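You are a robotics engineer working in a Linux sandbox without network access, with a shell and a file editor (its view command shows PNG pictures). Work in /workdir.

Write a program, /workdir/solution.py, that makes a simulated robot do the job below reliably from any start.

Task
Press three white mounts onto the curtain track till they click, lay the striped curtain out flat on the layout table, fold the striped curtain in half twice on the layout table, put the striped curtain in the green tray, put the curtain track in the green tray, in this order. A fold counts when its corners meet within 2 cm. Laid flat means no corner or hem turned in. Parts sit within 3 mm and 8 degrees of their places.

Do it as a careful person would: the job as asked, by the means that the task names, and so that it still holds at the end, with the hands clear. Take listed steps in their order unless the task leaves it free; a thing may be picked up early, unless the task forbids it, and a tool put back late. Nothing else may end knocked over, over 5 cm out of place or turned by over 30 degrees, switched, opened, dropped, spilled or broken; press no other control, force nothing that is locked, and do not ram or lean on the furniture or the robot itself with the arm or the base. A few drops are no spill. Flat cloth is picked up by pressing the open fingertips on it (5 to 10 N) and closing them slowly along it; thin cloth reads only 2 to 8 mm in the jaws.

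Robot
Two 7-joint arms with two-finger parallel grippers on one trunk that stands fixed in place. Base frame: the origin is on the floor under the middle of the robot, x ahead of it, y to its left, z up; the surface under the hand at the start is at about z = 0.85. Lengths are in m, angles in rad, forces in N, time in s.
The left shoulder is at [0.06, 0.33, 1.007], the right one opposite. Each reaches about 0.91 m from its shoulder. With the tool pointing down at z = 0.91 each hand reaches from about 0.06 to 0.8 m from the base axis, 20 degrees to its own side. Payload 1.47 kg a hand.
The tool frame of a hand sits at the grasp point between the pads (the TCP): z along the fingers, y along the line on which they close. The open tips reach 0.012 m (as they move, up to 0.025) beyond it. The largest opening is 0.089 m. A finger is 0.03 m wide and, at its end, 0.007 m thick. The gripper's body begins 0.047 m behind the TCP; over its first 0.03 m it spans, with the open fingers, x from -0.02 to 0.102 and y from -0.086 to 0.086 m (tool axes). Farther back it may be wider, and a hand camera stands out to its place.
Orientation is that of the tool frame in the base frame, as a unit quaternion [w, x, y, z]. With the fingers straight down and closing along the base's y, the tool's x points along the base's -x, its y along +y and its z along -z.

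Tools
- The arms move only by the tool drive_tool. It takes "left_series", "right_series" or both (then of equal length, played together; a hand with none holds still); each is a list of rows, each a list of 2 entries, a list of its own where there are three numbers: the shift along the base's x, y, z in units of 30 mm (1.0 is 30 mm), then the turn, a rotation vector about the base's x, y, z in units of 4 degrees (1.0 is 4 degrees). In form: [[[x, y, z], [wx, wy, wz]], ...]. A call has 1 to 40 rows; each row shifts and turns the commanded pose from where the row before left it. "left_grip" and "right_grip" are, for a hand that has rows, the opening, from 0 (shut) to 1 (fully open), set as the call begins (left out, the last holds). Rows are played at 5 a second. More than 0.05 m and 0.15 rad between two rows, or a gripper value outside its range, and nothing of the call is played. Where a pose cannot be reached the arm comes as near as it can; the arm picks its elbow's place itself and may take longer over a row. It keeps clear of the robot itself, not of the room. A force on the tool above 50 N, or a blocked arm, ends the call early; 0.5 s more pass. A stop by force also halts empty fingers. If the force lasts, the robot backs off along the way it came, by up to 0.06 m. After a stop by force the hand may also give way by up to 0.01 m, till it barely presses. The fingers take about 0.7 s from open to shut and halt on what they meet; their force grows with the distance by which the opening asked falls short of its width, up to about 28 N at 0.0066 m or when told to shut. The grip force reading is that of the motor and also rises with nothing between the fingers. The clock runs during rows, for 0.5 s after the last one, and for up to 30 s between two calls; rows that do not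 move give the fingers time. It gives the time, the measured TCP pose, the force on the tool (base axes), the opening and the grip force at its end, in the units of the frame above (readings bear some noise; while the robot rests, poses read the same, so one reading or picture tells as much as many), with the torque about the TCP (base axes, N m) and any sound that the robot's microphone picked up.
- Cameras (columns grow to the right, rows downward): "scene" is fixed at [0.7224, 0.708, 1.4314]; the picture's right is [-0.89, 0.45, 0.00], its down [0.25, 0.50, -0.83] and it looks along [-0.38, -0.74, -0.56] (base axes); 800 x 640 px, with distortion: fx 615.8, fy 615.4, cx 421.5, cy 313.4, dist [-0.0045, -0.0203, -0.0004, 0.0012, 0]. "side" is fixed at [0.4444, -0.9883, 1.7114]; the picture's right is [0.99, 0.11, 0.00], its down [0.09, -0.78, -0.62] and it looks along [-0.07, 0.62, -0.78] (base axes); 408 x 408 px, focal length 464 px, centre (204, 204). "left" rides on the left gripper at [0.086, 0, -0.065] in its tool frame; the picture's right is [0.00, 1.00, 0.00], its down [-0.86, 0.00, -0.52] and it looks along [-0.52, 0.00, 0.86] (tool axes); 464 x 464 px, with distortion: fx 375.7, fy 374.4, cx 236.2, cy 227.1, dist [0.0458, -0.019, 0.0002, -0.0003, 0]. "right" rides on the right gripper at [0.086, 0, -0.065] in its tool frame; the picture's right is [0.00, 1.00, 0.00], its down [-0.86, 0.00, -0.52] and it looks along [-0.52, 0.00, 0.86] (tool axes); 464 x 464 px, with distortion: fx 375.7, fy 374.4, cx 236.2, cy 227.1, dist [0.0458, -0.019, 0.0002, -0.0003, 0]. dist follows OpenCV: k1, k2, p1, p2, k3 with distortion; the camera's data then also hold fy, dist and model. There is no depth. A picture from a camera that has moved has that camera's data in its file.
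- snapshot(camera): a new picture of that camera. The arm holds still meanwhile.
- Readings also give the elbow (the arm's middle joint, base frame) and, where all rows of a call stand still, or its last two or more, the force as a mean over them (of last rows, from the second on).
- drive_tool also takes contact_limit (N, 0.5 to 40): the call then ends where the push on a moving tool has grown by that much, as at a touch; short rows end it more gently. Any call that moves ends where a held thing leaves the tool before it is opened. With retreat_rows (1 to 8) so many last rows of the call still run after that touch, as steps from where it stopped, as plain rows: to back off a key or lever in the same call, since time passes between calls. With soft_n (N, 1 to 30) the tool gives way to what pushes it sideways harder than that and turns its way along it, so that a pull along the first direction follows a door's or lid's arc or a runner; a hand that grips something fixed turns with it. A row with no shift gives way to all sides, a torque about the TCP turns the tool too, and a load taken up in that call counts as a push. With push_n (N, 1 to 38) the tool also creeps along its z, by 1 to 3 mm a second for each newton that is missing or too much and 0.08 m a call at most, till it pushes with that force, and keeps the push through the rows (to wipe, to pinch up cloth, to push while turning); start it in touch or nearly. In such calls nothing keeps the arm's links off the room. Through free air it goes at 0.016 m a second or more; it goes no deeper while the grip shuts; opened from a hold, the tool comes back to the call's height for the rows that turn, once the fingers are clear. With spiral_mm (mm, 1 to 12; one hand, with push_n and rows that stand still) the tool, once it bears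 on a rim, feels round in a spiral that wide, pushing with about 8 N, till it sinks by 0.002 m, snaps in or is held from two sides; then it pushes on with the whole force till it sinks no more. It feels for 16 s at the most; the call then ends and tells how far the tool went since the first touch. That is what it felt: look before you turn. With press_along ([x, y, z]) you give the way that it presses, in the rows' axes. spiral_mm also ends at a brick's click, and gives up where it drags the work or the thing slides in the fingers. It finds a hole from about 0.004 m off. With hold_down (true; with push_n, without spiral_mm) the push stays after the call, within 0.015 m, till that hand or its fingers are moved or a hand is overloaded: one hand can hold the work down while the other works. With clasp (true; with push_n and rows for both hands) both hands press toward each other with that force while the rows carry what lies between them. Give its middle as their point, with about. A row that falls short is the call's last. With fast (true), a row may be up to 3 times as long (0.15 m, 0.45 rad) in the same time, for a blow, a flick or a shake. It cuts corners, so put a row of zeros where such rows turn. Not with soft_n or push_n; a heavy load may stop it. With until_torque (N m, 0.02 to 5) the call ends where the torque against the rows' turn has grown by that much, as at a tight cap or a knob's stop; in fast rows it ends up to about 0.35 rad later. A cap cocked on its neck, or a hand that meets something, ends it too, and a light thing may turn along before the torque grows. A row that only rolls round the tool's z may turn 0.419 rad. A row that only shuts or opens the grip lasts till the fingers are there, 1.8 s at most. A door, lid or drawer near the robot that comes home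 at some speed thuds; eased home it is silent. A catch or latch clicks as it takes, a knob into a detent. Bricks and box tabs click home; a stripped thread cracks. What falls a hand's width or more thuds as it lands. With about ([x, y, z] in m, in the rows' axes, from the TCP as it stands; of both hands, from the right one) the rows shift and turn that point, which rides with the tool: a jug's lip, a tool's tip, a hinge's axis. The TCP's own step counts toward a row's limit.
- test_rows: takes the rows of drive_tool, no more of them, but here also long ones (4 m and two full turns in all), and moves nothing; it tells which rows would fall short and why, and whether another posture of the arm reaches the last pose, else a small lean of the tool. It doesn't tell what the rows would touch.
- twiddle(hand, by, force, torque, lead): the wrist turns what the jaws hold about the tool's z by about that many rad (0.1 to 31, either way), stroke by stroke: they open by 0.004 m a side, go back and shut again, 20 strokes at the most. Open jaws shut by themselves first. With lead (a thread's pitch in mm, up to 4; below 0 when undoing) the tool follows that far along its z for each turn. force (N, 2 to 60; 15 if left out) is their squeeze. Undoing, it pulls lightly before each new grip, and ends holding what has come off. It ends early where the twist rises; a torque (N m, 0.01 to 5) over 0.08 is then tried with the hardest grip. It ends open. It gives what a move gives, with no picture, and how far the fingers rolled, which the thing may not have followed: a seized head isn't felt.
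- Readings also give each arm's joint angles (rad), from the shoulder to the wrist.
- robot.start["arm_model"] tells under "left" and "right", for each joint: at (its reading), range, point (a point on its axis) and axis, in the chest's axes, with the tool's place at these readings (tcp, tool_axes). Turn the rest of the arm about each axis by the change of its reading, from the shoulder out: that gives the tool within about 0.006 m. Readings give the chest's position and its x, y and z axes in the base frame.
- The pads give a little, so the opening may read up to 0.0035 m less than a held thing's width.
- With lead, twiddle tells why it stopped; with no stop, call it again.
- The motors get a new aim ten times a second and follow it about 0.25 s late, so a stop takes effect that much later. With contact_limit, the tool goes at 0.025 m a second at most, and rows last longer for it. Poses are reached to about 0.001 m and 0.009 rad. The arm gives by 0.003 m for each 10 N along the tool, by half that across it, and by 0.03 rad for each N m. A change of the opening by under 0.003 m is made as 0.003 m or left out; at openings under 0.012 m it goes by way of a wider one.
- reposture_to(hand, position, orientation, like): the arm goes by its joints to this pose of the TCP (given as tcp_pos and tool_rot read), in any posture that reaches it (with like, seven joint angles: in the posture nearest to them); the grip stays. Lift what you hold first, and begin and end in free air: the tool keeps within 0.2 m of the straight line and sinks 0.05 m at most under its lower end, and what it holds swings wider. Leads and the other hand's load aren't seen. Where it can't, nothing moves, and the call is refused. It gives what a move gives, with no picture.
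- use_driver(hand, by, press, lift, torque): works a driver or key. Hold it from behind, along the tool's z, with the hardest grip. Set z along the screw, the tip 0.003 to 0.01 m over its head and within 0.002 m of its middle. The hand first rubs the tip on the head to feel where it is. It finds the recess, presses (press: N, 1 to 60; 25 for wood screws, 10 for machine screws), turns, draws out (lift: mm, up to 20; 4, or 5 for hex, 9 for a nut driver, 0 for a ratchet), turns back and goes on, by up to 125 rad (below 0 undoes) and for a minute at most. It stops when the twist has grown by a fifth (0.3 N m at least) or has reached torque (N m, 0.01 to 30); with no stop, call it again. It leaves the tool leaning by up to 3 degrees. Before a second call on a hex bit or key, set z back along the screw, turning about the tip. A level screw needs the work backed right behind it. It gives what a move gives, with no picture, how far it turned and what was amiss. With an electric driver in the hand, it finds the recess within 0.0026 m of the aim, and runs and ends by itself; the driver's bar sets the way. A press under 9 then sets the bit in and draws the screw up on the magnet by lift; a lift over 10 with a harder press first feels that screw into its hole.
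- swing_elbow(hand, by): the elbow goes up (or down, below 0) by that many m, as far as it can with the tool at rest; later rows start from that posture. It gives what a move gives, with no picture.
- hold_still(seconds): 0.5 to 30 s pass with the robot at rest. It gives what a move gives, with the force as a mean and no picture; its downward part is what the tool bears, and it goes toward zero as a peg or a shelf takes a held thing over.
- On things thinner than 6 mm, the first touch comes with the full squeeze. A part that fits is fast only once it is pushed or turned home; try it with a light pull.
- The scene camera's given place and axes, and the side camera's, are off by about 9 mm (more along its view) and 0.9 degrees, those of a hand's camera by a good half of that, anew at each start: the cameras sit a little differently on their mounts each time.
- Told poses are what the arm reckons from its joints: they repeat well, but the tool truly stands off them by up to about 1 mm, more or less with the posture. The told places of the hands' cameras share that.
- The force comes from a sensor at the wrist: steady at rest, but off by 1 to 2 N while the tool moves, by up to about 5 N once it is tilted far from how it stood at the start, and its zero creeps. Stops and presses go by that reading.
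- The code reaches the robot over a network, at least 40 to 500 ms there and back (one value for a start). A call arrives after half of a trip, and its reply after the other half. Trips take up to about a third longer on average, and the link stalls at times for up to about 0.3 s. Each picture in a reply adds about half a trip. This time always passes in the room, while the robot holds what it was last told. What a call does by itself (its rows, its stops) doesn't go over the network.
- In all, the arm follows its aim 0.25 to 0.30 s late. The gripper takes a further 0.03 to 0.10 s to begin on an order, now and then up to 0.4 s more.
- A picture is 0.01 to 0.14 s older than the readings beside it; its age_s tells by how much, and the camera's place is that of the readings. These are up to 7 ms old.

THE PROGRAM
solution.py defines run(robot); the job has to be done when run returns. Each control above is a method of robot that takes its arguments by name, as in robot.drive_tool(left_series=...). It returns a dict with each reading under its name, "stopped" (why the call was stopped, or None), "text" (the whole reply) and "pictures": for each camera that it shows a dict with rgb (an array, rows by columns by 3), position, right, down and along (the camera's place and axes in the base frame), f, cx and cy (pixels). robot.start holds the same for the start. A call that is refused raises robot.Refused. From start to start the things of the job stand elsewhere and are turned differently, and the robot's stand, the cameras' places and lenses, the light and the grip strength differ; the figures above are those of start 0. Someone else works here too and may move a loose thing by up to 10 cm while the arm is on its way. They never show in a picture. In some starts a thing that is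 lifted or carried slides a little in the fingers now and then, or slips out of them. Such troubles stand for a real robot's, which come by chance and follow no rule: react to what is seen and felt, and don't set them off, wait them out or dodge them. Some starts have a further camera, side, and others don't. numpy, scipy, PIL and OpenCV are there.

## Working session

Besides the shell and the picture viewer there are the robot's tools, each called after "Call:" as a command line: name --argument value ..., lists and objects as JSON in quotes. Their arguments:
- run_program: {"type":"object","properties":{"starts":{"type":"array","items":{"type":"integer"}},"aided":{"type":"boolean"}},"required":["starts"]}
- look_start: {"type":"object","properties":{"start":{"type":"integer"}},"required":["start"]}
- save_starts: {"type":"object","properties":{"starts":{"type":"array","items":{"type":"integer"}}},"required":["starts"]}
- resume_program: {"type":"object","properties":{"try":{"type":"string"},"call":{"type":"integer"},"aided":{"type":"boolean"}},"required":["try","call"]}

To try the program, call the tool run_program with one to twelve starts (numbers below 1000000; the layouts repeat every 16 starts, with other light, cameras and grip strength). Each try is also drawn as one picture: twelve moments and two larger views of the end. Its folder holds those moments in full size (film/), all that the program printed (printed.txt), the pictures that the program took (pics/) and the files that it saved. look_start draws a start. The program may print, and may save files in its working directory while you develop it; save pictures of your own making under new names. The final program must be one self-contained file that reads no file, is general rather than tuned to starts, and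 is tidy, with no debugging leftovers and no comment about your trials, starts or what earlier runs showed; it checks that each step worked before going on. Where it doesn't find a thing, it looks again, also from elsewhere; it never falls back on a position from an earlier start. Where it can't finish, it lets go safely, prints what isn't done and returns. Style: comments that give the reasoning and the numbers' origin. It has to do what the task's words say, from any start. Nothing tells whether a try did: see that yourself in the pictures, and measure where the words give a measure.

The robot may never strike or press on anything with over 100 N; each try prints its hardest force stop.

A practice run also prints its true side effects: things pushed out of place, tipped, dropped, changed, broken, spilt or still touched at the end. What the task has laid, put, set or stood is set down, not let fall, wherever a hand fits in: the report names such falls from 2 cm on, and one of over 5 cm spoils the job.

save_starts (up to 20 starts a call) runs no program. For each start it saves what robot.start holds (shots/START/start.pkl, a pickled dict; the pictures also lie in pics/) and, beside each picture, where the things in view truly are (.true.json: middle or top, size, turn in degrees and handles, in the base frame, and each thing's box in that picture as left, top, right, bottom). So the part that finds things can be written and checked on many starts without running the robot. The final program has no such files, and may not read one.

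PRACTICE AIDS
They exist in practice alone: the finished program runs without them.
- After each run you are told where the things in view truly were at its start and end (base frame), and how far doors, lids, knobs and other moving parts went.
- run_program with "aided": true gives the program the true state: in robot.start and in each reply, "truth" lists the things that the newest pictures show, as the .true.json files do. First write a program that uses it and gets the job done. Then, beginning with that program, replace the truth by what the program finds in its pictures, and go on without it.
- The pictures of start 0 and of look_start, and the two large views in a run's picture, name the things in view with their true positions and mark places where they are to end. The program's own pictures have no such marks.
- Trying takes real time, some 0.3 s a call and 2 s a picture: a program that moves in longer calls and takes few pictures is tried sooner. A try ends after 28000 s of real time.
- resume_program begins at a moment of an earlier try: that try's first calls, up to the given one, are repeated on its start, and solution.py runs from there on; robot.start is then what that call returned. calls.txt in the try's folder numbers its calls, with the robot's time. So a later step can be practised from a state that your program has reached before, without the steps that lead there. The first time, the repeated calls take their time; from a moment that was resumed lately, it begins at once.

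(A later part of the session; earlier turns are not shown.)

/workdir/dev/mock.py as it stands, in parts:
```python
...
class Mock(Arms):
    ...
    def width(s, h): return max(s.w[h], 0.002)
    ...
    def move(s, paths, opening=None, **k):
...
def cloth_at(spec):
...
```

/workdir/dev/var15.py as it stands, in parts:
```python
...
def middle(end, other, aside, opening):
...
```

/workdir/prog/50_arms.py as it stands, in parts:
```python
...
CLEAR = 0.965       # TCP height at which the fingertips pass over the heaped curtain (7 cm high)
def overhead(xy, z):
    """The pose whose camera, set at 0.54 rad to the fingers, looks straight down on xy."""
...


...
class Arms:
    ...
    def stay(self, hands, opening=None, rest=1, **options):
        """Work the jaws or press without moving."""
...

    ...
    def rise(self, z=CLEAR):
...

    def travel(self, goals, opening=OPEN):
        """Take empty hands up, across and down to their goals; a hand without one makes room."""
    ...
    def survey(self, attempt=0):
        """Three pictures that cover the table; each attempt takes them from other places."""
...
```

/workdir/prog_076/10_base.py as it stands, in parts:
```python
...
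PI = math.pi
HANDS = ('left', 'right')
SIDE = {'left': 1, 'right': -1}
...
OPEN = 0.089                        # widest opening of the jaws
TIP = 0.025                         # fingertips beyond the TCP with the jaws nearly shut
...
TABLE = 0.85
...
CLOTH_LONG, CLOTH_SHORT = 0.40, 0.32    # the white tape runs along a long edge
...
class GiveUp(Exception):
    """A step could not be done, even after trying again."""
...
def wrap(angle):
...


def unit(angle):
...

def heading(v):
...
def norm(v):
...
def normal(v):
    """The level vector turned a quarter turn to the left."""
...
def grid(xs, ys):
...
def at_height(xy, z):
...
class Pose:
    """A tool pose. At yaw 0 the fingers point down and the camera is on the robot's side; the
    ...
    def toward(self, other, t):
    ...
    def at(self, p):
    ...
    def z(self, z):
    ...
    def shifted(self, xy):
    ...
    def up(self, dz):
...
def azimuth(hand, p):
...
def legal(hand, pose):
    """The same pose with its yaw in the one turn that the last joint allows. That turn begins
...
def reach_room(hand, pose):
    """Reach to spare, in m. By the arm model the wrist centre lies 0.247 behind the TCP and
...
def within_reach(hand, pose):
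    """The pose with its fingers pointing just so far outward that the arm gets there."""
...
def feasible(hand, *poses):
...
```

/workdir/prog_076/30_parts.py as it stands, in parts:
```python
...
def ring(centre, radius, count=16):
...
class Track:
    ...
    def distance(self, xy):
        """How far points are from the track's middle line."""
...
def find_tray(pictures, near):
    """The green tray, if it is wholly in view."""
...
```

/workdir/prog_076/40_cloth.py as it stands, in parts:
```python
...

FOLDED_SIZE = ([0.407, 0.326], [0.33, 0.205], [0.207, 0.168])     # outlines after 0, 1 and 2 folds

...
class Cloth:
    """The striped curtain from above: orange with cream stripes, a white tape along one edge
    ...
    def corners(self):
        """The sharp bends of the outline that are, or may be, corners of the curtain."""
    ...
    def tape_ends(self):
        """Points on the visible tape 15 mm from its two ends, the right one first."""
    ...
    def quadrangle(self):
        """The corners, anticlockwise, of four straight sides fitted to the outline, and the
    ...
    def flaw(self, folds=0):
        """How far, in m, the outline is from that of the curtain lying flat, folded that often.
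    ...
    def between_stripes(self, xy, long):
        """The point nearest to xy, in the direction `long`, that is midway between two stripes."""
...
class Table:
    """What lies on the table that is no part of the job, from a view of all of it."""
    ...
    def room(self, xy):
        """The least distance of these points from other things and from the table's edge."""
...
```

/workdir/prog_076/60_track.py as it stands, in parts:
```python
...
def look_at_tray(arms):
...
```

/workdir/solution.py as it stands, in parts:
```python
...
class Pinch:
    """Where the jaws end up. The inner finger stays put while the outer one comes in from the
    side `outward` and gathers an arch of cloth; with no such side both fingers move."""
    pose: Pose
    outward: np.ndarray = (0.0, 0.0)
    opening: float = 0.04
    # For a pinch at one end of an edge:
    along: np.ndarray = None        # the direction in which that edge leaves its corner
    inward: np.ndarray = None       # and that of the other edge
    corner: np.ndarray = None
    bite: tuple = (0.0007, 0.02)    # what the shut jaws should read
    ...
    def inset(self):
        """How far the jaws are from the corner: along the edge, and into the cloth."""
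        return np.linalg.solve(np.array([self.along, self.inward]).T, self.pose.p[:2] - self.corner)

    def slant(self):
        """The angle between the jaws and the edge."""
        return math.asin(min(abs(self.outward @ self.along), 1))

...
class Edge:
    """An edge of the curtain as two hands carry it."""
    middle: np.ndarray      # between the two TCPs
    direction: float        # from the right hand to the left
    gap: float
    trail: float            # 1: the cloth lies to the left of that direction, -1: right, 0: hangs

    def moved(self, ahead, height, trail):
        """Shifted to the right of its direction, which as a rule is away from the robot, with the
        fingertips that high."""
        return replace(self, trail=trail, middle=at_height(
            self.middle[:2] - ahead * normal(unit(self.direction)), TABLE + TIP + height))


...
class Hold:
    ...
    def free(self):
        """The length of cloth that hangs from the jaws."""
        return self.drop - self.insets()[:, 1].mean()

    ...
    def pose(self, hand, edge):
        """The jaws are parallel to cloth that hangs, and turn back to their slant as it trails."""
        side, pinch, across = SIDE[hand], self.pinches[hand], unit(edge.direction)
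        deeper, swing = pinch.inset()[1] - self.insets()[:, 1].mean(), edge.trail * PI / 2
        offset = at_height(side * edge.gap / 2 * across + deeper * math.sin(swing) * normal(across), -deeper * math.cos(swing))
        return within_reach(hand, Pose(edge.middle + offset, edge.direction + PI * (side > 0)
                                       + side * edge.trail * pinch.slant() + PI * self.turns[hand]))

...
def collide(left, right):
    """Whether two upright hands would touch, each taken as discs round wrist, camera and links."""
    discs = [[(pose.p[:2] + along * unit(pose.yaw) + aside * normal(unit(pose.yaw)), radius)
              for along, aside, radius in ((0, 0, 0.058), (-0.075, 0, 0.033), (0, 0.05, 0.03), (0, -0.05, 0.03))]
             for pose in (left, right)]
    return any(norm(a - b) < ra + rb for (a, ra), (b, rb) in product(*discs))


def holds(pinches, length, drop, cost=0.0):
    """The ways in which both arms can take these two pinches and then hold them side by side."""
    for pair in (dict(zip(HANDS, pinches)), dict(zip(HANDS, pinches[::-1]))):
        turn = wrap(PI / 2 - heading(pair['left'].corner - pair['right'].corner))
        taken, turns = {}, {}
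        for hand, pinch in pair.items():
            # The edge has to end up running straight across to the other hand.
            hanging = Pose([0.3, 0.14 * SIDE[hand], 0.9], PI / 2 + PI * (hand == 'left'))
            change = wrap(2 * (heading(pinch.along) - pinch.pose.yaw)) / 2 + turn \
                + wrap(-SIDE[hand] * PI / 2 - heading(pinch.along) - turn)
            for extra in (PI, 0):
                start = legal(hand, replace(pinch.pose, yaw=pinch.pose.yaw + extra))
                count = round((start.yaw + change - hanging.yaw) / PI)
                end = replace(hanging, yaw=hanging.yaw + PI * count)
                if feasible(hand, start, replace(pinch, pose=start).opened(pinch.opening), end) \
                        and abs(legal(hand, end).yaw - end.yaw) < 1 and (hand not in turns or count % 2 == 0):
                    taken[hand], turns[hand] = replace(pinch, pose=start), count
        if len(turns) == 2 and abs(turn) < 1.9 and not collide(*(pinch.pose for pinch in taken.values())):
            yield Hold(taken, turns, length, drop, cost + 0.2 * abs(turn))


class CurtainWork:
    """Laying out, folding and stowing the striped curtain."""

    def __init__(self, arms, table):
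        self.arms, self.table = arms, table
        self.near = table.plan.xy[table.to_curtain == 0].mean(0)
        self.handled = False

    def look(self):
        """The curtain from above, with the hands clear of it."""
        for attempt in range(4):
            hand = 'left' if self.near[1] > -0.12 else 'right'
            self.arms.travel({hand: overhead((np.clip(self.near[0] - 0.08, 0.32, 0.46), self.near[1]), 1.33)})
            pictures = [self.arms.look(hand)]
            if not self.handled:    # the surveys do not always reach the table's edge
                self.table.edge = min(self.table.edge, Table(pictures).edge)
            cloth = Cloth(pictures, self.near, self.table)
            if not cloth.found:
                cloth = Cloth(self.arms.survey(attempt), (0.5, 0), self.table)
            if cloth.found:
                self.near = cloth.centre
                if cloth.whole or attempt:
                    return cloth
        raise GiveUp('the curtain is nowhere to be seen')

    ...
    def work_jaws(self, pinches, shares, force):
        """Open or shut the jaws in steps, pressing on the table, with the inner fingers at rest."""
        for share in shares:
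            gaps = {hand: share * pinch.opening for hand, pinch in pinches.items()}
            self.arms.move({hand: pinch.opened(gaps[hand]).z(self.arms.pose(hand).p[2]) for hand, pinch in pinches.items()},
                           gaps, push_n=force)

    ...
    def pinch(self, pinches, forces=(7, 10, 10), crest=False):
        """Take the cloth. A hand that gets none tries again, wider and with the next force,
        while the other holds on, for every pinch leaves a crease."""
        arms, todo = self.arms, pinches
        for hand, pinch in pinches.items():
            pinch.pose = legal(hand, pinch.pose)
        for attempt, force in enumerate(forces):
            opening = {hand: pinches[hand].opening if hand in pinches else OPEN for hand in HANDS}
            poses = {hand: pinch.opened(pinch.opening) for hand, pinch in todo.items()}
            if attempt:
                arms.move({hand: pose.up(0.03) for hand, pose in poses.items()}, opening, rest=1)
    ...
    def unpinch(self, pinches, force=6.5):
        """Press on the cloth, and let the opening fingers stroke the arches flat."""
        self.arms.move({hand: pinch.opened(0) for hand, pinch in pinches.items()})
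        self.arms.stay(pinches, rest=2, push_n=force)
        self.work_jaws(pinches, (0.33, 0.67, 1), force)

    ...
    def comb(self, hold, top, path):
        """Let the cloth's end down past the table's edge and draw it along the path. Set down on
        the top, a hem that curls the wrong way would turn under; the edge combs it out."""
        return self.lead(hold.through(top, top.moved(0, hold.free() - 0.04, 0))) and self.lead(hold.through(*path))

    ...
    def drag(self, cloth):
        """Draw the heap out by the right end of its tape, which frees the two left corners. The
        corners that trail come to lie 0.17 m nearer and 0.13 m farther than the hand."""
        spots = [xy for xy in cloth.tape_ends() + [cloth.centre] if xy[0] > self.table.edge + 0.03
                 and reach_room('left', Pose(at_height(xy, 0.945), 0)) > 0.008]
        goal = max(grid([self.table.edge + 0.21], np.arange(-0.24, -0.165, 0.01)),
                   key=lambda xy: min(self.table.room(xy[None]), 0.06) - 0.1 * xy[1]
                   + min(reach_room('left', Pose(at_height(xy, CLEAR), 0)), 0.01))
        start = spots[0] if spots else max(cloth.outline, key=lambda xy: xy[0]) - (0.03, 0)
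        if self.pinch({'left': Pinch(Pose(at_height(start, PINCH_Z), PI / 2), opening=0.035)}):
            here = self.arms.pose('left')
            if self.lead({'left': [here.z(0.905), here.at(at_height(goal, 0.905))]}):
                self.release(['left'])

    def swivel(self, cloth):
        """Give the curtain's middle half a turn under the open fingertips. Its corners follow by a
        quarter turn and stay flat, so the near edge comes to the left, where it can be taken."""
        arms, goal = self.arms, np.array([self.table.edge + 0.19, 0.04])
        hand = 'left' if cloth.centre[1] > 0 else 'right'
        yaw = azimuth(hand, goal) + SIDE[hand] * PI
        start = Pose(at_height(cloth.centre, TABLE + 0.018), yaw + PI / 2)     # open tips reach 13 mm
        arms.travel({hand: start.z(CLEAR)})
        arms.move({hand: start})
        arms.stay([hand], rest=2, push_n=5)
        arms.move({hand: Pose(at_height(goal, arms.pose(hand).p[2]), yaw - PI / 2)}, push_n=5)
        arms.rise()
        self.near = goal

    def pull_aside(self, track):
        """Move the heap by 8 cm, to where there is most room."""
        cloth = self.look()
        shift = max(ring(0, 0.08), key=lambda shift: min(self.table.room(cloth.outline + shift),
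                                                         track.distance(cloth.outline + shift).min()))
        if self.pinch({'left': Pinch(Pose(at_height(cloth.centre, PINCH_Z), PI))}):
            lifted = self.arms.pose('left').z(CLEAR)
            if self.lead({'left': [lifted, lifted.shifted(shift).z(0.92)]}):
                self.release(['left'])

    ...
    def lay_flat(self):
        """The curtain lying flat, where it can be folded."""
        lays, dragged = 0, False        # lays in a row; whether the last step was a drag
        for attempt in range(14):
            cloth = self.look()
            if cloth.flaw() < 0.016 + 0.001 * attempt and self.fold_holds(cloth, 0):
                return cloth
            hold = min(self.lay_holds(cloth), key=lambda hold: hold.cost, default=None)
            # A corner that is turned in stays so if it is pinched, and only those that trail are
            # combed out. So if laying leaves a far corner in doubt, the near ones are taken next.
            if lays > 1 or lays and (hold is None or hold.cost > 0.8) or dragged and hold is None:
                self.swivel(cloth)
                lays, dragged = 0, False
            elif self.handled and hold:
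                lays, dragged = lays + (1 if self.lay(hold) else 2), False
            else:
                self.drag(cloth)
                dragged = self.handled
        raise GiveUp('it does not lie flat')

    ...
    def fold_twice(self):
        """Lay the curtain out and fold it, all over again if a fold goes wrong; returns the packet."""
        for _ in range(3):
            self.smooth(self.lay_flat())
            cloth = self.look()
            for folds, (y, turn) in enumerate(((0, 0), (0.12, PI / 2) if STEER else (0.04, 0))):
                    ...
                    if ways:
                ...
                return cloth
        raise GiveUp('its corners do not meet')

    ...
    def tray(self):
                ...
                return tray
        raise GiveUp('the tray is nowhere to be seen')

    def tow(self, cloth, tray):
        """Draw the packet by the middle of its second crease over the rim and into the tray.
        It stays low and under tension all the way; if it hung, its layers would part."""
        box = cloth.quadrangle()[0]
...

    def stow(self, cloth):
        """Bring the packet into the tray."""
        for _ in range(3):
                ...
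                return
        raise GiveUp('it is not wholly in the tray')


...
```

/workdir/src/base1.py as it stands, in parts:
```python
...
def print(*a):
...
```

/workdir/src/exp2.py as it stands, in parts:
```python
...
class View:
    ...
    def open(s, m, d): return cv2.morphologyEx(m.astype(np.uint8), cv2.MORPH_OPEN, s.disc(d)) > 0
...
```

```bash
cd /workdir; cp -r prog prog_080; cat > prog/70_curtain.py <<'E'
# ---------------------------------------------------------------------------------- the curtain

PINCH_Z = TABLE + 0.029     # the fingertips are just above flat cloth
HANDS_APART = 0.172         # the least for two hands with a camera between them


@dataclass
class Pinch:
    """Where the jaws end up. The inner finger stays put while the outer one comes in from the
    side `outward` and gathers an arch of cloth; with no such side both fingers move."""
    pose: Pose
    outward: np.ndarray = (0.0, 0.0)
    opening: float = 0.04
    # For a pinch at one end of an edge:
    along: np.ndarray = None        # the direction in which that edge leaves its corner
    inward: np.ndarray = None       # and that of the other edge
    corner: np.ndarray = None
    bite: tuple = (0.0007, 0.02)    # what the shut jaws should read

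    @staticmethod
    def across(corner, k, deep):
        """Across a corner, to carry its edge k. The outer finger sets out from the bare table,
        or, for a deep pinch, from the cloth."""
        along, inward = corner.edges[k], corner.edges[1 - k]
        outward = -(along + inward) / norm(along + inward)
        xy = corner.xy - (0.058 if deep else 0.034) * outward
        return Pinch(Pose(at_height(xy, PINCH_Z), heading(normal(outward))),
                     outward, 0.04, along, inward, corner.xy)

    @staticmethod
    def astride(end, other, opening, side=0, twist=0.0):
        """Astride a line that is to become a crease, with the fingers just within its one end.
        If only one finger is to move, `side` is 1 for the left one as seen from there, or -1."""
        length = norm(other - end)
        along, aside = (other - end) / length, min((length - HANDS_APART) / 2, 0.018)
        end, yaw = end - side * opening / 2 * normal(along), heading(along) + twist
        return Pinch(Pose(at_height(end + aside * along, PINCH_Z), yaw), side * normal(unit(yaw)),
                     opening, along, normal(along), end)

    def inset(self):
        """How far the jaws are from the corner: along the edge, and into the cloth."""
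        return np.linalg.solve(np.array([self.along, self.inward]).T, self.pose.p[:2] - self.corner)

    def slant(self):
        """The angle between the jaws and the edge."""
        return math.asin(min(abs(self.outward @ self.along), 1))

    def opened(self, gap):
        return self.pose.shifted(np.multiply(self.outward, gap / 2))


@dataclass
class Edge:
    """An edge of the curtain as two hands carry it."""
    middle: np.ndarray      # between the two TCPs
    direction: float        # from the right hand to the left
    gap: float
    trail: float            # 1: the cloth lies to the left of that direction, 0: it hangs

    def moved(self, ahead, height, trail=0.0):
        """Shifted to the right of its direction, which as a rule is away from the robot, with
        the fingertips that high."""
        xy = self.middle[:2] - ahead * normal(unit(self.direction))
        return replace(self, trail=trail, middle=at_height(xy, TABLE + TIP + height))

    def turned(self, angle):
        return replace(self, direction=self.direction + angle)


@dataclass
class Hold:
    """A way for the two hands to take an edge or a crease by its ends."""
    pinches: dict
    turns: dict         # half turns by which each hand differs from having its camera outside
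    length: float       # of the edge
    drop: float         # of the cloth, from that edge to the opposite one
    cost: float

    def insets(self):
        return np.array([self.pinches[hand].inset() for hand in HANDS])

    def free(self):
        """The length of cloth that hangs from the jaws."""
        return self.drop - self.insets()[:, 1].mean()

    def gap(self):
        return norm(self.pinches['left'].pose.p - self.pinches['right'].pose.p)

    def pose(self, hand, edge):
        """The jaws are parallel to cloth that hangs, and turn back to their slant as it trails."""
        side, pinch, across = SIDE[hand], self.pinches[hand], unit(edge.direction)
        deeper, swing = pinch.inset()[1] - self.insets()[:, 1].mean(), edge.trail * PI / 2
        offset = at_height(side * edge.gap / 2 * across + deeper * math.sin(swing) * normal(across),
                           -deeper * math.cos(swing))
        yaw = edge.direction + PI * (side > 0) + side * edge.trail * pinch.slant()
        return within_reach(hand, Pose(edge.middle + offset, yaw + PI * self.turns[hand]))

    def poses(self, edge):
        return {hand: self.pose(hand, edge) for hand in HANDS}

    def through(self, *edges):
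        return {hand: [self.pose(hand, edge) for edge in edges] for hand in HANDS}


def collide(left, right):
    """Whether two upright hands would touch, each taken as discs round wrist, camera and links."""
    body = ((0, 0, 0.058), (-0.075, 0, 0.033), (0, 0.05, 0.03), (0, -0.05, 0.03))
    discs = [[(pose.p[:2] + along * unit(pose.yaw) + aside * normal(unit(pose.yaw)), radius)
              for along, aside, radius in body] for pose in (left, right)]
    return any(norm(a - b) < ra + rb for (a, ra), (b, rb) in product(*discs))


def wheel(start, end):
    """Paths on which two hands wheel about their middle. On straight ones they would close in."""
    spans = [(poses['left'].p - poses['right'].p)[:2] for poses in (start, end)]
    paths = {hand: [] for hand in HANDS}
    for t in (0.25, 0.5, 0.75, 1):
        span = (1 - t) * spans[0] + t * spans[1]
        short = (1 - t) * norm(spans[0]) + t * norm(spans[1]) - norm(span)
        for hand in HANDS:
            outward = SIDE[hand] * span / norm(span)
            paths[hand].append(start[hand].toward(end[hand], t).shifted(short / 2 * outward))
    return paths


def holds(pinches, length, drop, cost=0.0):
    """The ways in which both arms can take these two pinches and then hold them side by side."""
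    for pair in (dict(zip(HANDS, pinches)), dict(zip(HANDS, pinches[::-1]))):
        turn = wrap(PI / 2 - heading(pair['left'].corner - pair['right'].corner))
        taken, turns = {}, {}
        for hand, pinch in pair.items():
            # The edge has to end up running straight across to the other hand.
            hanging = Pose([0.3, 0.14 * SIDE[hand], 0.9], PI / 2 + PI * (hand == 'left'))
            change = wrap(2 * (heading(pinch.along) - pinch.pose.yaw)) / 2 + turn \
                + wrap(-SIDE[hand] * PI / 2 - heading(pinch.along) - turn)
            for extra in (PI, 0):
                way = replace(pinch, pose=legal(hand, replace(pinch.pose, yaw=pinch.pose.yaw + extra)))
                count = round((way.pose.yaw + change - hanging.yaw) / PI)
                end = replace(hanging, yaw=hanging.yaw + PI * count)
                if feasible(hand, way.pose, way.opened(way.opening), end) \
                        and abs(legal(hand, end).yaw - end.yaw) < 1 \
                        and (hand not in turns or count % 2 == 0):
                    taken[hand], turns[hand] = way, count
        if len(turns) == 2 and abs(turn) < 1.9 and not collide(*(way.pose for way in taken.values())):
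            yield Hold(taken, turns, length, drop, cost + 0.2 * abs(turn))


def cheapest(ways):
    return min(ways, key=lambda hold: hold.cost, default=None)


def lay_hold(cloth, table):
    """A way to lift the curtain by an edge; a straight, short edge is the best."""
    ways = []
    for a, b, doubt in cloth.edges():
        short = a.taped != b.taped
        length, drop = (CLOTH_SHORT, CLOTH_LONG) if short else (CLOTH_LONG, CLOTH_SHORT)
        pinches = [Pinch.across(a, 0, short or not a.clear),
                   Pinch.across(b, 1, not (short and b.clear))]
        if norm(b.xy - a.xy) < length + 0.025 \
                and table.room(np.array([pinch.opened(0.08).p[:2] for pinch in pinches])) > 0.01:
            # Taken the other way round it would land on its back, with these corners turned in.
            ways += [hold for hold in holds(pinches, length, drop, doubt + (not short))
                     if hold.pinches['right'].corner is a.xy]
    return cheapest(ways)


def first_fold_hold(cloth):
    """A way to take the flat curtain by the line that halves its long sides."""
    box = cloth.quadrangle()[0]
    a, b, c, d = np.roll(box, int(norm(box[1] - box[0]) < norm(box[2] - box[1])), 0)
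    long, short = (b - a + c - d) / 2, (c + d - a - b) / 2
    # A pucker near one end misleads the outline but not the stripes, which count the more.
    right, left = (cloth.between_stripes(box.mean(0) + way * 0.36 * short, long / norm(long))
                   for way in (-1, 1))
    stripes = heading(left - right)
    along = unit(stripes + 0.3 * wrap(heading(normal(long)) - stripes))
    length = abs(short @ along)
    ends = [(left + right + way * length * along) / 2 for way in (-1, 1)]
    pinches = [Pinch.astride(*ends, 0.037), Pinch.astride(*ends[::-1], 0.037)]
    return cheapest(holds(pinches, length, norm(long) / 2 - 0.02))


def second_fold_hold(cloth, wider):
    """A way to take the once folded curtain by the middle of its open edges and of its crease.

    At the open edges both layers have to be gathered alike. Under 45 mm of opening the lower
    one is missed (the jaws then read under 3 mm), over 50 mm the upper one is drawn in by 15 mm
    more than the lower. The left finger rests, so that the layers cannot slide as a whole.
    """
    box = sorted(cloth.quadrangle()[0], key=lambda xy: xy[0])
    # The outline reads 3 mm too wide on the left, where the upper layer casts a shadow.
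    near, far = (np.mean(side, 0) - (0, 0.0015) for side in (box[:2], box[2:]))
    pinches = [replace(Pinch.astride(near, far, 0.047 + wider, -1, -0.2), bite=(0.0029, 0.006)),
               replace(Pinch.astride(far, near, 0.047, 1), bite=(0.0007, 0.006))]
    return cheapest(hold for hold in holds(pinches, norm(far - near), CLOTH_SHORT / 2 - 0.013)
                    if hold.turns['left'] == 0)


def unfold_hold(cloth):
    """A way to take only the top layer of the folded curtain, 40 mm inside its left edge."""
    near, far = sorted(sorted(cloth.quadrangle()[0], key=lambda xy: xy[1])[2:], key=lambda xy: xy[0])
    inside = 0.04 * normal(near - far) / norm(near - far)
    pinches = [Pinch.astride(near + inside, far + inside, 0.035, 1),
               Pinch.astride(far + inside, near + inside, 0.035, -1)]
    return cheapest(hold for hold in holds(pinches, norm(far - near), CLOTH_SHORT - 0.02)
                    if hold.pinches['left'].corner is pinches[0].corner)


class CurtainWork:
    """Laying out, folding and stowing the striped curtain."""

    def __init__(self, arms, table):
        self.arms, self.table = arms, table
        self.near = table.plan.xy[table.to_curtain == 0].mean(0)    # where to look for it first
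        self.handled = False

    def look(self, height=1.33):
        """The curtain from above, with the hands clear of it."""
        for attempt in range(4):
            hand = 'left' if self.near[1] > -0.12 else 'right'
            x = np.clip(self.near[0] - (height - 0.9) / 5.4, 0.32, 0.46)
            self.arms.travel({hand: overhead((x, self.near[1]), height)})
            pictures = [self.arms.look(hand)]
            if not self.handled:    # the surveys do not always reach the table's edge
                self.table.edge = min(self.table.edge, Table(pictures).edge)
            cloth = Cloth(pictures, self.near, self.table)
            if not cloth.found:
                cloth = Cloth(self.arms.survey(attempt), (0.5, 0), self.table)
            if cloth.found:
                self.near = cloth.centre
                if cloth.whole or attempt:
                    return cloth
            height = 1.33
        raise GiveUp('the curtain is nowhere to be seen')

    # -- handling cloth

    def holding(self, hands):
        return all(0.0007 < self.arms.width(hand) < 0.02 for hand in hands)

    def work_jaws(self, pinches, shares, force):
        """Open or shut the jaws in steps, pressing on the table, with the inner fingers at rest."""
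        for share in shares:
            gaps = {hand: min(share * pinch.opening, OPEN) for hand, pinch in pinches.items()}
            self.arms.move({hand: pinch.opened(gaps[hand]).z(self.arms.pose(hand).p[2])
                            for hand, pinch in pinches.items()}, gaps, push_n=force)

    def pinch(self, pinches, forces=(7, 10, 10)):
        """Take the cloth. A hand that gets none tries again, wider and with the next force,
        while the other holds on, for every pinch leaves a crease."""
        arms, todo = self.arms, pinches
        for hand, pinch in pinches.items():
            pinch.pose = legal(hand, pinch.pose)
        for attempt, force in enumerate(forces):
            opening = {hand: pinches[hand].opening if hand in pinches else OPEN for hand in HANDS}
            poses = {hand: pinch.opened(pinch.opening) for hand, pinch in todo.items()}
            if attempt:
                arms.move({hand: pose.up(0.03) for hand, pose in poses.items()}, opening, rest=1)
            elif not arms.travel({hand: pose.z(0.945) for hand, pose in poses.items()}, opening):
                return False
            arms.move(poses, step=0.03)
            arms.stay(todo, rest=2, push_n=force)
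            self.work_jaws(todo, (0.75, 0.5, 0.25, 0), force)
            arms.move({hand: arms.pose(hand).up(0.008) for hand in todo}, rest=2)
            todo = {hand: pinch for hand, pinch in todo.items()
                    if not pinch.bite[0] < arms.width(hand) < pinch.bite[1]}
            if not todo:
                self.handled = True
                return True
            if attempt + 1 == len(forces):
                break
            if self.holding(todo):
                self.unpinch(todo, force)
            arms.move({hand: arms.pose(hand).up(0.03) for hand in todo})
            for pinch in todo.values():
                pinch.pose, pinch.opening = pinch.opened(-0.008), pinch.opening + 0.008
        # An arch stands some 15 mm before it follows the fingers, so they open that much wider.
        self.unpinch({hand: replace(pinch, opening=pinch.opening + 0.018)
                      for hand, pinch in pinches.items()}, force)
        arms.rise()
        return False

    def unpinch(self, pinches, force=6.5):
        """Press on the cloth, and let the opening fingers stroke the arches flat."""
        self.arms.move({hand: pinch.opened(0) for hand, pinch in pinches.items()})
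        self.arms.stay(pinches, rest=2, push_n=force)
        self.work_jaws(pinches, (0.33, 0.67, 1), force)

    def release(self, hands, opening=0.06):
        """Open, so that the arch in the jaws can spread, and lift the hands away."""
        self.arms.stay(hands, opening)
        self.arms.rise()

    def lead(self, paths, **options):
        """Move the held cloth; if it slips from a hand, lower it onto the table and let go."""
        arms = self.arms
        arms.move(paths, step=0.03, **options)
        if self.holding(paths):
            return True
        ahead = 0.5 - np.mean([arms.pose(hand).p[0] for hand in paths])
        over = {hand: arms.pose(hand).shifted((ahead, 0)) for hand in paths}
        arms.move({hand: pose.z(PINCH_Z + (0.02 if pose.p[1] > -0.2 else 0.04))    # over the tray
                   for hand, pose in over.items()})
        self.release(paths)
        return False

    def hang(self, hold, y, gap):
        """Lift the held cloth till it hangs free, just beyond the table's near edge. Returns
        where the hands then are, or None if it has slipped."""
        free = hold.free()
        top = Edge(np.array([self.table.edge, y, 0]), PI / 2, gap, 0).moved(-0.045, free + 0.03)
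        if free < 0.25:
            lift, via = top.middle[2], top
        else:       # the arms get that high only near the robot
            lift, via = 0.95, top.moved(0.11, free - 0.03)
        lifted = {hand: self.arms.pose(hand).z(lift) for hand in HANDS}
        paths = wheel(lifted, hold.poses(via))
        self.near = np.array([self.table.edge + 0.2, y])
        paths = {hand: [lifted[hand], *paths[hand], hold.pose(hand, top)] for hand in HANDS}
        return top if self.lead(paths, rest=2) else None

    def comb(self, hold, top, path):
        """Let the cloth's end down past the table's edge and draw it along the path. Set down on
        the top, a hem that curls the wrong way would turn under; the edge combs it out."""
        return self.lead(hold.through(top, top.moved(0, hold.free() - 0.04))) \
            and self.lead(hold.through(*path))

    def draw_out(self, hold, top):
        """Draw the hanging curtain out so that it trails flat, and stroke the pinches out."""
        end = top.moved(0.1 + hold.free(), 0.02, 1)     # the corners hang 19 mm out of the jaws
        via = end.moved(-0.24, 0.07, 0.5)
        # Drawn straight, the cloth trails 0.1 rad askew; the hands veer by as much against it.
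        via.middle[1] -= 0.024
        end.middle[1] -= 0.048
        if not self.comb(hold, top, [via, end]):
            return False
        pinches = {}
        for hand, pose in hold.poses(end).items():
            closing = normal(unit(pose.yaw))
            pinches[hand] = Pinch(pose.z(PINCH_Z), closing * np.sign(closing[0]),
                                  hold.pinches[hand].opening / 2 + 0.04)
        self.unpinch(pinches)
        self.arms.rise()
        return True

    # -- laying out

    def drag(self, cloth):
        """Draw the heap out by the right end of its tape, which frees the two left corners. The
        corners that trail come to lie 0.17 m nearer and 0.13 m farther than the hand."""
        spots = [xy for xy in cloth.tape_ends() + [cloth.centre] if xy[0] > self.table.edge + 0.03
                 and reach_room('left', Pose(at_height(xy, 0.945), 0)) > 0.008]
        goal = max(grid([self.table.edge + 0.21], np.arange(-0.24, -0.165, 0.01)),
                   key=lambda xy: min(self.table.room(xy[None]), 0.06) - 0.1 * xy[1]
                   + min(reach_room('left', Pose(at_height(xy, CLEAR), 0)), 0.01))
        start = spots[0] if spots else max(cloth.outline, key=lambda xy: xy[0]) - (0.03, 0)
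        if self.pinch({'left': Pinch(Pose(at_height(start, PINCH_Z), PI / 2), opening=0.035)}):
            here = self.arms.pose('left')
            if self.lead({'left': [here.z(0.905), here.at(at_height(goal, 0.905))]}):
                self.release(['left'])

    def swivel(self, cloth):
        """Give the curtain's middle half a turn under the open fingertips. Its corners follow by
        a quarter turn and stay flat, so the near edge comes to the left, where it can be taken."""
        arms, goal = self.arms, np.array([self.table.edge + 0.19, 0.04])
        hand = 'left' if cloth.centre[1] > 0 else 'right'
        yaw = azimuth(hand, goal) + SIDE[hand] * PI
        start = Pose(at_height(cloth.centre, TABLE + 0.018), yaw + PI / 2)  # open tips reach 13 mm
        arms.travel({hand: start.z(CLEAR)})
        arms.move({hand: start})
        arms.stay([hand], rest=2, push_n=5)
        arms.move({hand: Pose(at_height(goal, arms.pose(hand).p[2]), yaw - PI / 2)}, push_n=5)
        arms.rise()
        self.near = goal

    def pull_aside(self, track):
        """Move the heap by 8 cm, to where there is most room."""
        cloth = self.look()
        shift = max(ring(0, 0.08), key=lambda shift: min(
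            self.table.room(cloth.outline + shift), track.distance(cloth.outline + shift).min()))
        if self.pinch({'left': Pinch(Pose(at_height(cloth.centre, PINCH_Z), PI))}):
            lifted = self.arms.pose('left').z(CLEAR)
            if self.lead({'left': [lifted, lifted.shifted(shift).z(0.92)]}):
                self.release(['left'])

    def lay(self, hold):
        """Hang the curtain from an edge, pull that edge taut, and draw it out."""
        arms, full = self.arms, hold.length - hold.insets()[:, 0].sum()
        gap = max(min(hold.gap(), full) - 0.012, 0.215)     # slack, but with room for the hands
        top = self.pinch(hold.pinches) and self.hang(hold, 0, gap)
        if not top:
            return False
        arms.move(hold.through(replace(top, gap=full + 0.02)), contact_limit=3)
        top.gap = (arms.pose('left').p - arms.pose('right').p)[1] - 0.004
        return self.draw_out(hold, top)

    def smooth(self, cloth):
        """Stroke the near edge taut with the shut fingertips, and sideways till the curtain is
        square: it shears easily, and the halves of a sheared curtain would not meet."""
        arms, box = self.arms, cloth.quadrangle()[0]
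        right, left = sorted(sorted(box, key=lambda xy: xy[0])[:2], key=lambda xy: xy[1])
        along = (left - right) / norm(left - right)
        shear = along @ (box.mean(0) - (left + right) / 2) / (CLOTH_LONG / 2)
        shift = np.clip(1.2 * shear, -0.04, 0.04)       # the far edge follows in part
        starts = {hand: Pose(at_height(xy - 0.03 * SIDE[hand] * along - 0.025 * normal(along), PINCH_Z),
                             heading(normal(along))) for hand, xy in zip(HANDS, (left, right))}
        if arms.travel({hand: pose.z(0.945) for hand, pose in starts.items()}, 0):
            arms.move({hand: legal(hand, pose) for hand, pose in starts.items()}, step=0.03)
            arms.stay(HANDS, rest=2, push_n=6)
            arms.move({hand: arms.pose(hand).shifted((shift + 0.009 * SIDE[hand]) * along)
                       for hand in HANDS}, step=0.005, rest=2, push_n=6)
        arms.rise()

    def lay_flat(self):
        """The curtain lying flat, where it can be folded."""
        lays, dragged = 0, False        # lays in a row; whether the last step was a drag
        for attempt in range(14):
            cloth = self.look()
            if cloth.flaw(0) < 0.016 + 0.001 * attempt and first_fold_hold(cloth):
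                return cloth
            hold = lay_hold(cloth, self.table)
            # A corner that is turned in stays so if it is pinched, and only those that trail are
            # combed out. So if laying leaves a far corner in doubt, the near ones are taken next.
            if lays > 1 or lays and (hold is None or hold.cost > 0.8) or dragged and hold is None:
                self.swivel(cloth)
                lays, dragged = 0, False
            elif self.handled and hold:
                lays, dragged = lays + (1 if self.lay(hold) else 2), False
            else:
                self.drag(cloth)
                dragged = self.handled
        raise GiveUp('it does not lie flat')

    # -- folding: the curtain is lifted by its middle, so that the halves hang side by side, and
    # is drawn out flat again. No finger comes near the corners, so they lie as they hung.

    def fold(self, hold, y, path):
        """Hang the cloth from the hold at y, and draw it along `path(where it meets the table)`."""
        top = hold and self.pinch(hold.pinches, (7,)) and self.hang(hold, y, hold.gap())
        if top:
            edges = path(top.moved(0.05, hold.free() - 0.04))
            if self.comb(hold, top, edges):
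                self.release(HANDS, 0.025)
                self.near = edges[-1].moved(-hold.free() / 2, 0).middle[:2]

    def first_fold(self, cloth):
        """The crease comes to lie across the table, on the far side."""
        for _ in range(3):
            hold = first_fold_hold(cloth)
            self.fold(hold, 0, lambda edge: [edge, edge.moved(hold.free() + 0.07, 0.014)])
            cloth = self.look()
            if cloth.flaw(0) > 0.04:    # else the pinches took nothing
                break
        return cloth

    def second_fold(self, cloth):
        """The packet is steered round by a quarter turn, so that its crease faces the tray."""
        def path(edge):
            edges = [edge]
            for _ in range(6):      # held 85 mm high, the layers do not slide on one another
                height = max(edges[-1].middle[2] - TABLE - TIP - 0.015, 0.085)
                edges.append(edges[-1].turned(-PI / 24).moved(0.047, height).turned(-PI / 24))
            return edges + [edges[-1].moved(0.057, 0.014)]

        for wider in (0, 0.002, 0.005, 0.01):
            self.fold(second_fold_hold(cloth, wider), 0.12, path)
            cloth = self.look()
            if cloth.flaw(1) > 0.04:
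                break
        return cloth

    def unfold(self, cloth):
        """Lay a badly folded curtain out by the left edge of its top layer. The rest falls open as
        it hangs, and a whole short edge comes to lie on the left, where it can be taken."""
        hold = unfold_hold(cloth)
        top = hold and self.pinch(hold.pinches) and self.hang(hold, 0.1, hold.gap())
        if top:
            self.draw_out(hold, top)

    def corners_meet(self, attempt):
        packet = self.look(1.1)
        return packet if packet.flaw(2) < (0.007, 0.008, 0.01, 0.013)[min(attempt, 3)] else None

    def fold_twice(self):
        """Lay the curtain out and fold it, all over again if its corners do not meet."""
        for attempt in range(5):
            self.smooth(self.lay_flat())
            cloth = self.first_fold(self.look())
            if cloth.flaw(1) < 0.015:
                cloth = self.second_fold(cloth)
                packet = cloth.flaw(2) < 0.03 and self.corners_meet(attempt)
                if packet:
                    return packet
            if min(cloth.flaw(1), cloth.flaw(2)) < 0.05:
                self.unfold(cloth)
        raise GiveUp('its corners do not meet')

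    # -- stowing

    def tray(self):
        for attempt in range(3):
            pictures = look_at_tray(self.arms) + (self.arms.survey(attempt) if attempt else [])
            tray = find_tray(pictures, (0.46, -0.48))
            if tray:
                return tray
        raise GiveUp('the tray is nowhere to be seen')

    def tow(self, cloth, tray):
        """Draw the packet by the middle of its second crease over the rim and into the tray.
        It stays low and under tension all the way; if it hung, its layers would part."""
        box = cloth.quadrangle()[0]
        sides = [(box[k - 1], box[k]) for k in range(4)
                 if norm(box[k] - box[k - 1]) > norm(box[k - 1] - box[k - 2])]
        a, b = max(sides, key=lambda side: sum(side) @ (1, -1))
        inward = normal(b - a) / norm(b - a)
        # From the bare table to 24 mm inside the crease: that takes both of its layers, no more.
        pose = Pose(at_height((a + b) / 2 + 0.024 * inward, PINCH_Z), heading(a - b))
        if not self.pinch({'right': Pinch(pose, -inward, 0.04, bite=(0.0007, 0.006))}):
            return
        start, entry = self.arms.pose('right'), tray.across(0.14)
        way = 0.4 * norm(start.p[:2] - entry)
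        # A Bezier curve that sets out square to the crease and comes in square to the tray's side.
        knots = np.array([start.p[:2], start.p[:2] - way * inward, tray.across(0.14 + way), entry])
        points = [np.array([(1 - t) ** 3, 3 * t * (1 - t) ** 2, 3 * t * t * (1 - t), t ** 3]) @ knots
                  for t in np.linspace(0, 1, 12)[1:]]
        path, tail = [], start.p[:2] + 0.1 * inward
        for xy in points + [tray.across(v) for v in np.linspace(0.11, -0.04, 6)]:
            # The packet follows like a trailer, a third of it dragging, and the jaws turn with it.
            tail = xy + 0.1 * (tail - xy) / norm(tail - xy)
            height = min(0.01 + 1.3 * norm(xy - start.p[:2]), 0.115)
            path.append(Pose(at_height(xy, TABLE + TIP + height),
                             start.yaw + wrap(heading(tail - xy) - heading(inward))))
        end = path[-1].at(at_height(tray.across(-0.09), TABLE + TIP + 0.02))
        if all(self.lead({'right': leg}) for leg in (path[:6], path[6:], [end])):
            self.release(['right'])
        self.near = self.arms.pose('right').p[:2] + (0, 0.08)

    def stow(self, cloth):
        """Bring the packet into the tray."""
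        for _ in range(3):
            self.tow(cloth, self.tray())
            cloth = self.look()
            if self.tray().holds(cloth.outline):
                return
        raise GiveUp('it is not wholly in the tray')
E
sed -i 's/FOLDED_SIZE = (\[0.407, 0.326\], \[0.33, 0.205\], \[0.207, 0.168\])/FOLDED_SIZE = ([0.407, 0.326], [0.334, 0.207], [0.207, 0.168])/' prog/40_cloth.py; cat dev/mock.py | head -80; cat dev/t49.py | head -60
```

```text
from t21 import *
class Mock(Arms):
    def __init__(s): s.P = {h: legal(h, PARK[h]) for h in HANDS}; s.w = dict.fromkeys(HANDS, OPEN); s.pics = []; s.say = True
    def pose(s, h): return s.P[h]
    def width(s, h): return max(s.w[h], 0.002)
    def unwind(s, *a): pass
    def look(s, h): return s.pics.pop(0) if s.pics else s.pic
    def move(s, paths, opening=None, **k):
        n = max(len(p) if isinstance(p, list) else 1 for p in paths.values())
        for i in range(n):
            t = ''
            for h, p in paths.items():
                p = p[i] if isinstance(p, list) else p; s.P[h] = p
                t += f' {h[0]} {(p.p * 1000).round().astype(int).tolist()} yaw {p.yaw:.2f} room {yaw_room(h, p):.2f} {reach_room(h, p):.3f}' + (' ILLEGAL' if abs(legal(h, p).yaw - p.yaw) > 1 else '') + (' lean' if norm(p.lean) else '')
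            if s.say: print(t, '' if opening is None else round(opening, 3))
        for h in paths:
            if opening is not None: s.w[h] = opening
def cloth_at(spec):
    run, n = spec.split(':'); a, b = run.split('.'); run = f'{int(a):03d}_start{b}'; e = {e['n']: e for e in events(run)}[int(n)]; p = epic(e); T = table_of(run)
    arms = Mock(); arms.pic = p; W = CurtainWork(arms, T); c = Cloth([p], e['curtain'][:, :2].mean(0), T); W.near = c.centre
    return W, c, e
from mock import *
W, c, e = cloth_at('76.65:111'); W.arms.width = lambda h: 0.003
print(e['curtain'])
_m = Mock.move
Mock.move = lambda s, paths, opening=None, **k: (print(opening), _m(s, paths, None, **k))[1]
W.fold(min(W.fold_holds(c, 1), key=lambda h: h.cost), 0.12, PI / 2)
W, c, e = cloth_at('76.65:87'); W.smooth(c); print(e['curtain'])
```

```bash
cd /workdir; python3 - <<'E'
p = 'prog/70_curtain.py'; s = open(p).read()
def rep(a, b):
    global s
    assert s.count(a) == 1, a
    s = s.replace(a, b)
rep('''        ahead = 0.5 - np.mean([arms.pose(hand).p[0] for hand in paths])
        over = {hand: arms.pose(hand).shifted((ahead, 0)) for hand in paths}
        arms.move({hand: pose.z(PINCH_Z + (0.02 if pose.p[1] > -0.2 else 0.04))    # over the tray
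                   for hand, pose in over.items()})
        self.release(paths)
''', '''        if any(self.holding([hand]) for hand in paths):
            ahead = (0.5 - np.mean([arms.pose(hand).p[0] for hand in paths]), 0)
            arms.move({hand: arms.pose(hand).shifted(ahead).z(PINCH_Z + 0.02) for hand in paths})
        self.release(paths)
''')
rep('''                height = max(edges[-1].middle[2] - TABLE - TIP - 0.015, 0.085)
                edges.append(edges[-1].turned(-PI / 24).moved(0.047, height).turned(-PI / 24))''', '''                edges.append(edges[-1].turned(-PI / 24).moved(0.047, 0.085).turned(-PI / 24))''')
rep("    # The outline reads 3 mm too wide on the left, where the upper layer casts a shadow.\n", "    # The outline's middle lies 1.5 mm to the left of that of the corners.\n")
rep("self.look(1.1)", "self.look(1.08)")
open(p, 'w').write(s)
E
cd dev; cat > t50.py <<'E'
from mock import *
_m = Mock.move
Mock.move = lambda s, paths, opening=None, **k: (print('open', opening) if opening is not None else 0, _m(s, paths, None, **k))[1]
W, c, e = cloth_at('76.65:111'); W.arms.width = lambda h: 0.0035
print(e['curtain']); W.look = lambda *a: c
h = second_fold_hold(c, 0); print(h.turns, h.free(), h.gap())
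c.flaw = lambda f: 1
W.second_fold(c)
print('UNFOLD'); W, c, e = cloth_at('80.45:127'); W.arms.width = lambda h: 0.0035
print(e['curtain']); h = unfold_hold(c); print(h.turns, h.free(), h.gap()); W.unfold(c)
W, c, e = cloth_at('76.65:111'); h = unfold_hold(c); print(h and (h.turns, h.free(), h.gap()))
E
python3 t50.py
```

```text
[[ 0.275  0.165  0.852]
 [ 0.272  0.16   0.852]
 [ 0.274 -0.17   0.86 ]
 [ 0.275 -0.169  0.851]]
{'left': 0, 'right': -1} 0.147 0.172
open {'left': 0.047, 'right': 0.047}
 l [356, 360, 1073] yaw 3.15 room 3.04 0.265 r [321, -361, 1073] yaw -3.18 room 3.06 0.285 
 l [409, 180, 1019] yaw 3.15 room 2.73 0.250 r [303, -182, 1019] yaw -3.25 room 2.48 0.316 
 l [461, 0, 965] yaw 3.16 room 2.44 0.160 r [285, -3, 965] yaw -3.32 room 1.99 0.268 
 l [461, 0, 945] yaw 3.16 room 2.44 0.168 r [285, -3, 945] yaw -3.32 room 1.99 0.278 
 l [461, 0, 879] yaw 3.16 room 2.44 0.190 r [285, -3, 879] yaw -3.32 room 1.99 0.307 
open {'left': 0.035250000000000004, 'right': 0.035250000000000004}
 l [461, 6, 879] yaw 3.16 room 2.44 0.193 r [286, 3, 879] yaw -3.32 room 1.98 0.302 
open {'left': 0.0235, 'right': 0.0235}
 l [461, 12, 879] yaw 3.16 room 2.45 0.197 r [287, 9, 879] yaw -3.32 room 1.98 0.296 
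open {'left': 0.01175, 'right': 0.01175}
 l [461, 18, 879] yaw 3.16 room 2.46 0.201 r [288, 15, 879] yaw -3.32 room 1.97 0.291 
open {'left': 0.0, 'right': 0.0}
 l [461, 23, 879] yaw 3.16 room 2.47 0.204 r [289, 21, 879] yaw -3.32 room 1.97 0.286 
 l [461, 23, 887] yaw 3.16 room 2.47 0.202 r [289, 21, 887] yaw -3.32 room 1.97 0.284 
 l [461, 23, 1052] yaw 3.16 room 2.47 0.130 r [289, 21, 1052] yaw -3.32 room 1.97 0.199 
 l [402, 75, 1052] yaw 3.55 room 2.09 0.193 r [239, 18, 1052] yaw -2.89 room 2.30 0.219 
 l [326, 132, 1052] yaw 3.94 room 1.71 0.261 r [206, 10, 1052] yaw -2.45 room 2.67 0.235 
 l [239, 177, 1052] yaw 4.32 room 1.25 0.316 r [184, 14, 1052] yaw -2.01 room 3.05 0.238 
 l [157, 206, 1052] yaw 4.71 room 0.66 0.346 r [157, 34, 1052] yaw -1.57 room 2.88 0.230 
 l [157, 206, 1052] yaw 4.71 room 0.66 0.346 r [157, 34, 1052] yaw -1.57 room 2.88 0.230 
 l [157, 206, 1052] yaw 4.71 room 0.66 0.346 r [157, 34, 1052] yaw -1.57 room 2.88 0.230 
 l [157, 206, 982] yaw 4.71 room 0.66 0.413 r [157, 34, 982] yaw -1.57 room 2.88 0.275 
 l [207, 206, 982] yaw 4.71 room 0.87 0.398 r [207, 34, 982] yaw -1.57 room 2.76 0.262 
 l [276, 197, 960] yaw 4.45 room 1.28 0.382 r [231, 31, 960] yaw -1.83 room 2.96 0.269 
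 l [340, 170, 960] yaw 4.19 room 1.58 0.332 r [254, 21, 960] yaw -2.09 room 3.12 0.267 
 l [395, 128, 960] yaw 3.93 room 1.81 0.276 r [273, 6, 960] yaw -2.36 room 2.92 0.270 
 l [437, 73, 960] yaw 3.67 room 2.02 0.219 r [288, -13, 960] yaw -2.62 room 2.72 0.276 
 l [464, 9, 960] yaw 3.40 room 2.21 0.166 r [298, -36, 960] yaw -2.88 room 2.51 0.286 
 l [473, -60, 960] yaw 3.14 room 2.38 0.118 r [301, -60, 960] yaw -3.14 room 2.30 0.300 
 l [473, -117, 889] yaw 3.14 room 2.32 0.101 r [301, -117, 889] yaw -3.14 room 2.42 0.372 
open 0.025
 l [473, -117, 965] yaw 3.14 room 2.32 0.078 r [301, -117, 965] yaw -3.14 room 2.42 0.329 
UNFOLD
[[0.285 0.014 0.851]
 [0.282 0.012 0.852]
 [0.286 0.011 0.851]
 [0.292 0.016 0.852]]
{'left': -1, 'right': -2} 0.3 0.17526475677295408
open {'left': 0.035, 'right': 0.035}
 l [324, 356, 1073] yaw 3.14 room 3.05 0.283 r [359, -364, 1073] yaw -3.14 room 3.03 0.264 
 l [312, 167, 1019] yaw 3.15 room 2.56 0.307 r [417, -192, 1019] yaw -3.13 room 2.78 0.248 
 l [299, -22, 965] yaw 3.15 room 2.16 0.244 r [475, -20, 965] yaw -3.13 room 2.51 0.162 
 l [299, -22, 945] yaw 3.15 room 2.16 0.253 r [475, -20, 945] yaw -3.13 room 2.51 0.170 
 l [299, -22, 879] yaw 3.15 room 2.16 0.279 r [475, -20, 879] yaw -3.13 room 2.51 0.192 
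open {'left': 0.026250000000000002, 'right': 0.026250000000000002}
 l [299, -27, 879] yaw 3.15 room 2.15 0.276 r [475, -25, 879] yaw -3.13 room 2.52 0.194 
open {'left': 0.0175, 'right': 0.0175}
 l [299, -31, 879] yaw 3.15 room 2.14 0.273 r [475, -29, 879] yaw -3.13 room 2.53 0.197 
open {'left': 0.00875, 'right': 0.00875}
 l [299, -35, 879] yaw 3.15 room 2.14 0.269 r [475, -33, 879] yaw -3.13 room 2.53 0.199 
open {'left': 0.0, 'right': 0.0}
 l [300, -40, 879] yaw 3.15 room 2.13 0.266 r [475, -38, 879] yaw -3.13 room 2.54 0.201 
 l [300, -40, 887] yaw 3.15 room 2.13 0.263 r [475, -38, 887] yaw -3.13 room 2.54 0.199 
 l [300, -40, 950] yaw 3.15 room 2.13 0.238 r [475, -38, 950] yaw -3.13 room 2.54 0.178 
 l [274, 23, 999] yaw 2.76 room 2.56 0.267 r [441, -31, 999] yaw -3.53 room 2.09 0.176 
 l [265, 92, 1047] yaw 2.36 room 3.06 0.276 r [389, -31, 1047] yaw -3.92 room 1.62 0.181 
 l [269, 148, 1096] yaw 1.97 room 2.68 0.257 r [325, -18, 1096] yaw -4.32 room 1.10 0.175 
 l [267, 188, 1145] yaw 1.57 room 2.17 0.226 r [267, 12, 1145] yaw -4.71 room 0.54 0.146 
 l [157, 188, 1205] yaw 1.57 room 2.54 0.194 r [157, 12, 1205] yaw -4.71 room 0.28 0.123 
 l [157, 188, 1205] yaw 1.57 room 2.54 0.194 r [157, 12, 1205] yaw -4.71 room 0.28 0.123 
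 l [157, 188, 1135] yaw 1.57 room 2.54 0.262 r [157, 12, 1135] yaw -4.71 room 0.28 0.181 
 l [317, 164, 945] yaw 1.57 room 2.15 0.354 r [317, -12, 945] yaw -4.71 room 0.68 0.268 
 l [557, 140, 895] yaw 1.57 room 1.94 0.173 r [557, -36, 895] yaw -4.71 room 1.04 0.130 
 l [557, 140, 879] yaw 1.57 room 1.94 0.178 r [557, -36, 879] yaw -4.71 room 1.04 0.133 
open {'left': 0.018975000000000002, 'right': 0.018975000000000002}
 l [566, 140, 879] yaw 1.57 room 1.93 0.169 r [566, -36, 879] yaw -4.71 room 1.04 0.125 
open {'left': 0.038525000000000004, 'right': 0.038525000000000004}
 l [576, 140, 879] yaw 1.57 room 1.92 0.160 r [576, -36, 879] yaw -4.71 room 1.05 0.117 
open {'left': 0.0575, 'right': 0.0575}
 l [586, 140, 879] yaw 1.57 room 1.92 0.151 r [586, -36, 879] yaw -4.71 room 1.06 0.109 
 l [586, 140, 965] yaw 1.57 room 1.92 0.124 r [586, -36, 965] yaw -4.71 room 1.06 0.084 
({'left': -1, 'right': -2}, np.float64(0.3), np.float64(0.17199999999999996))
```

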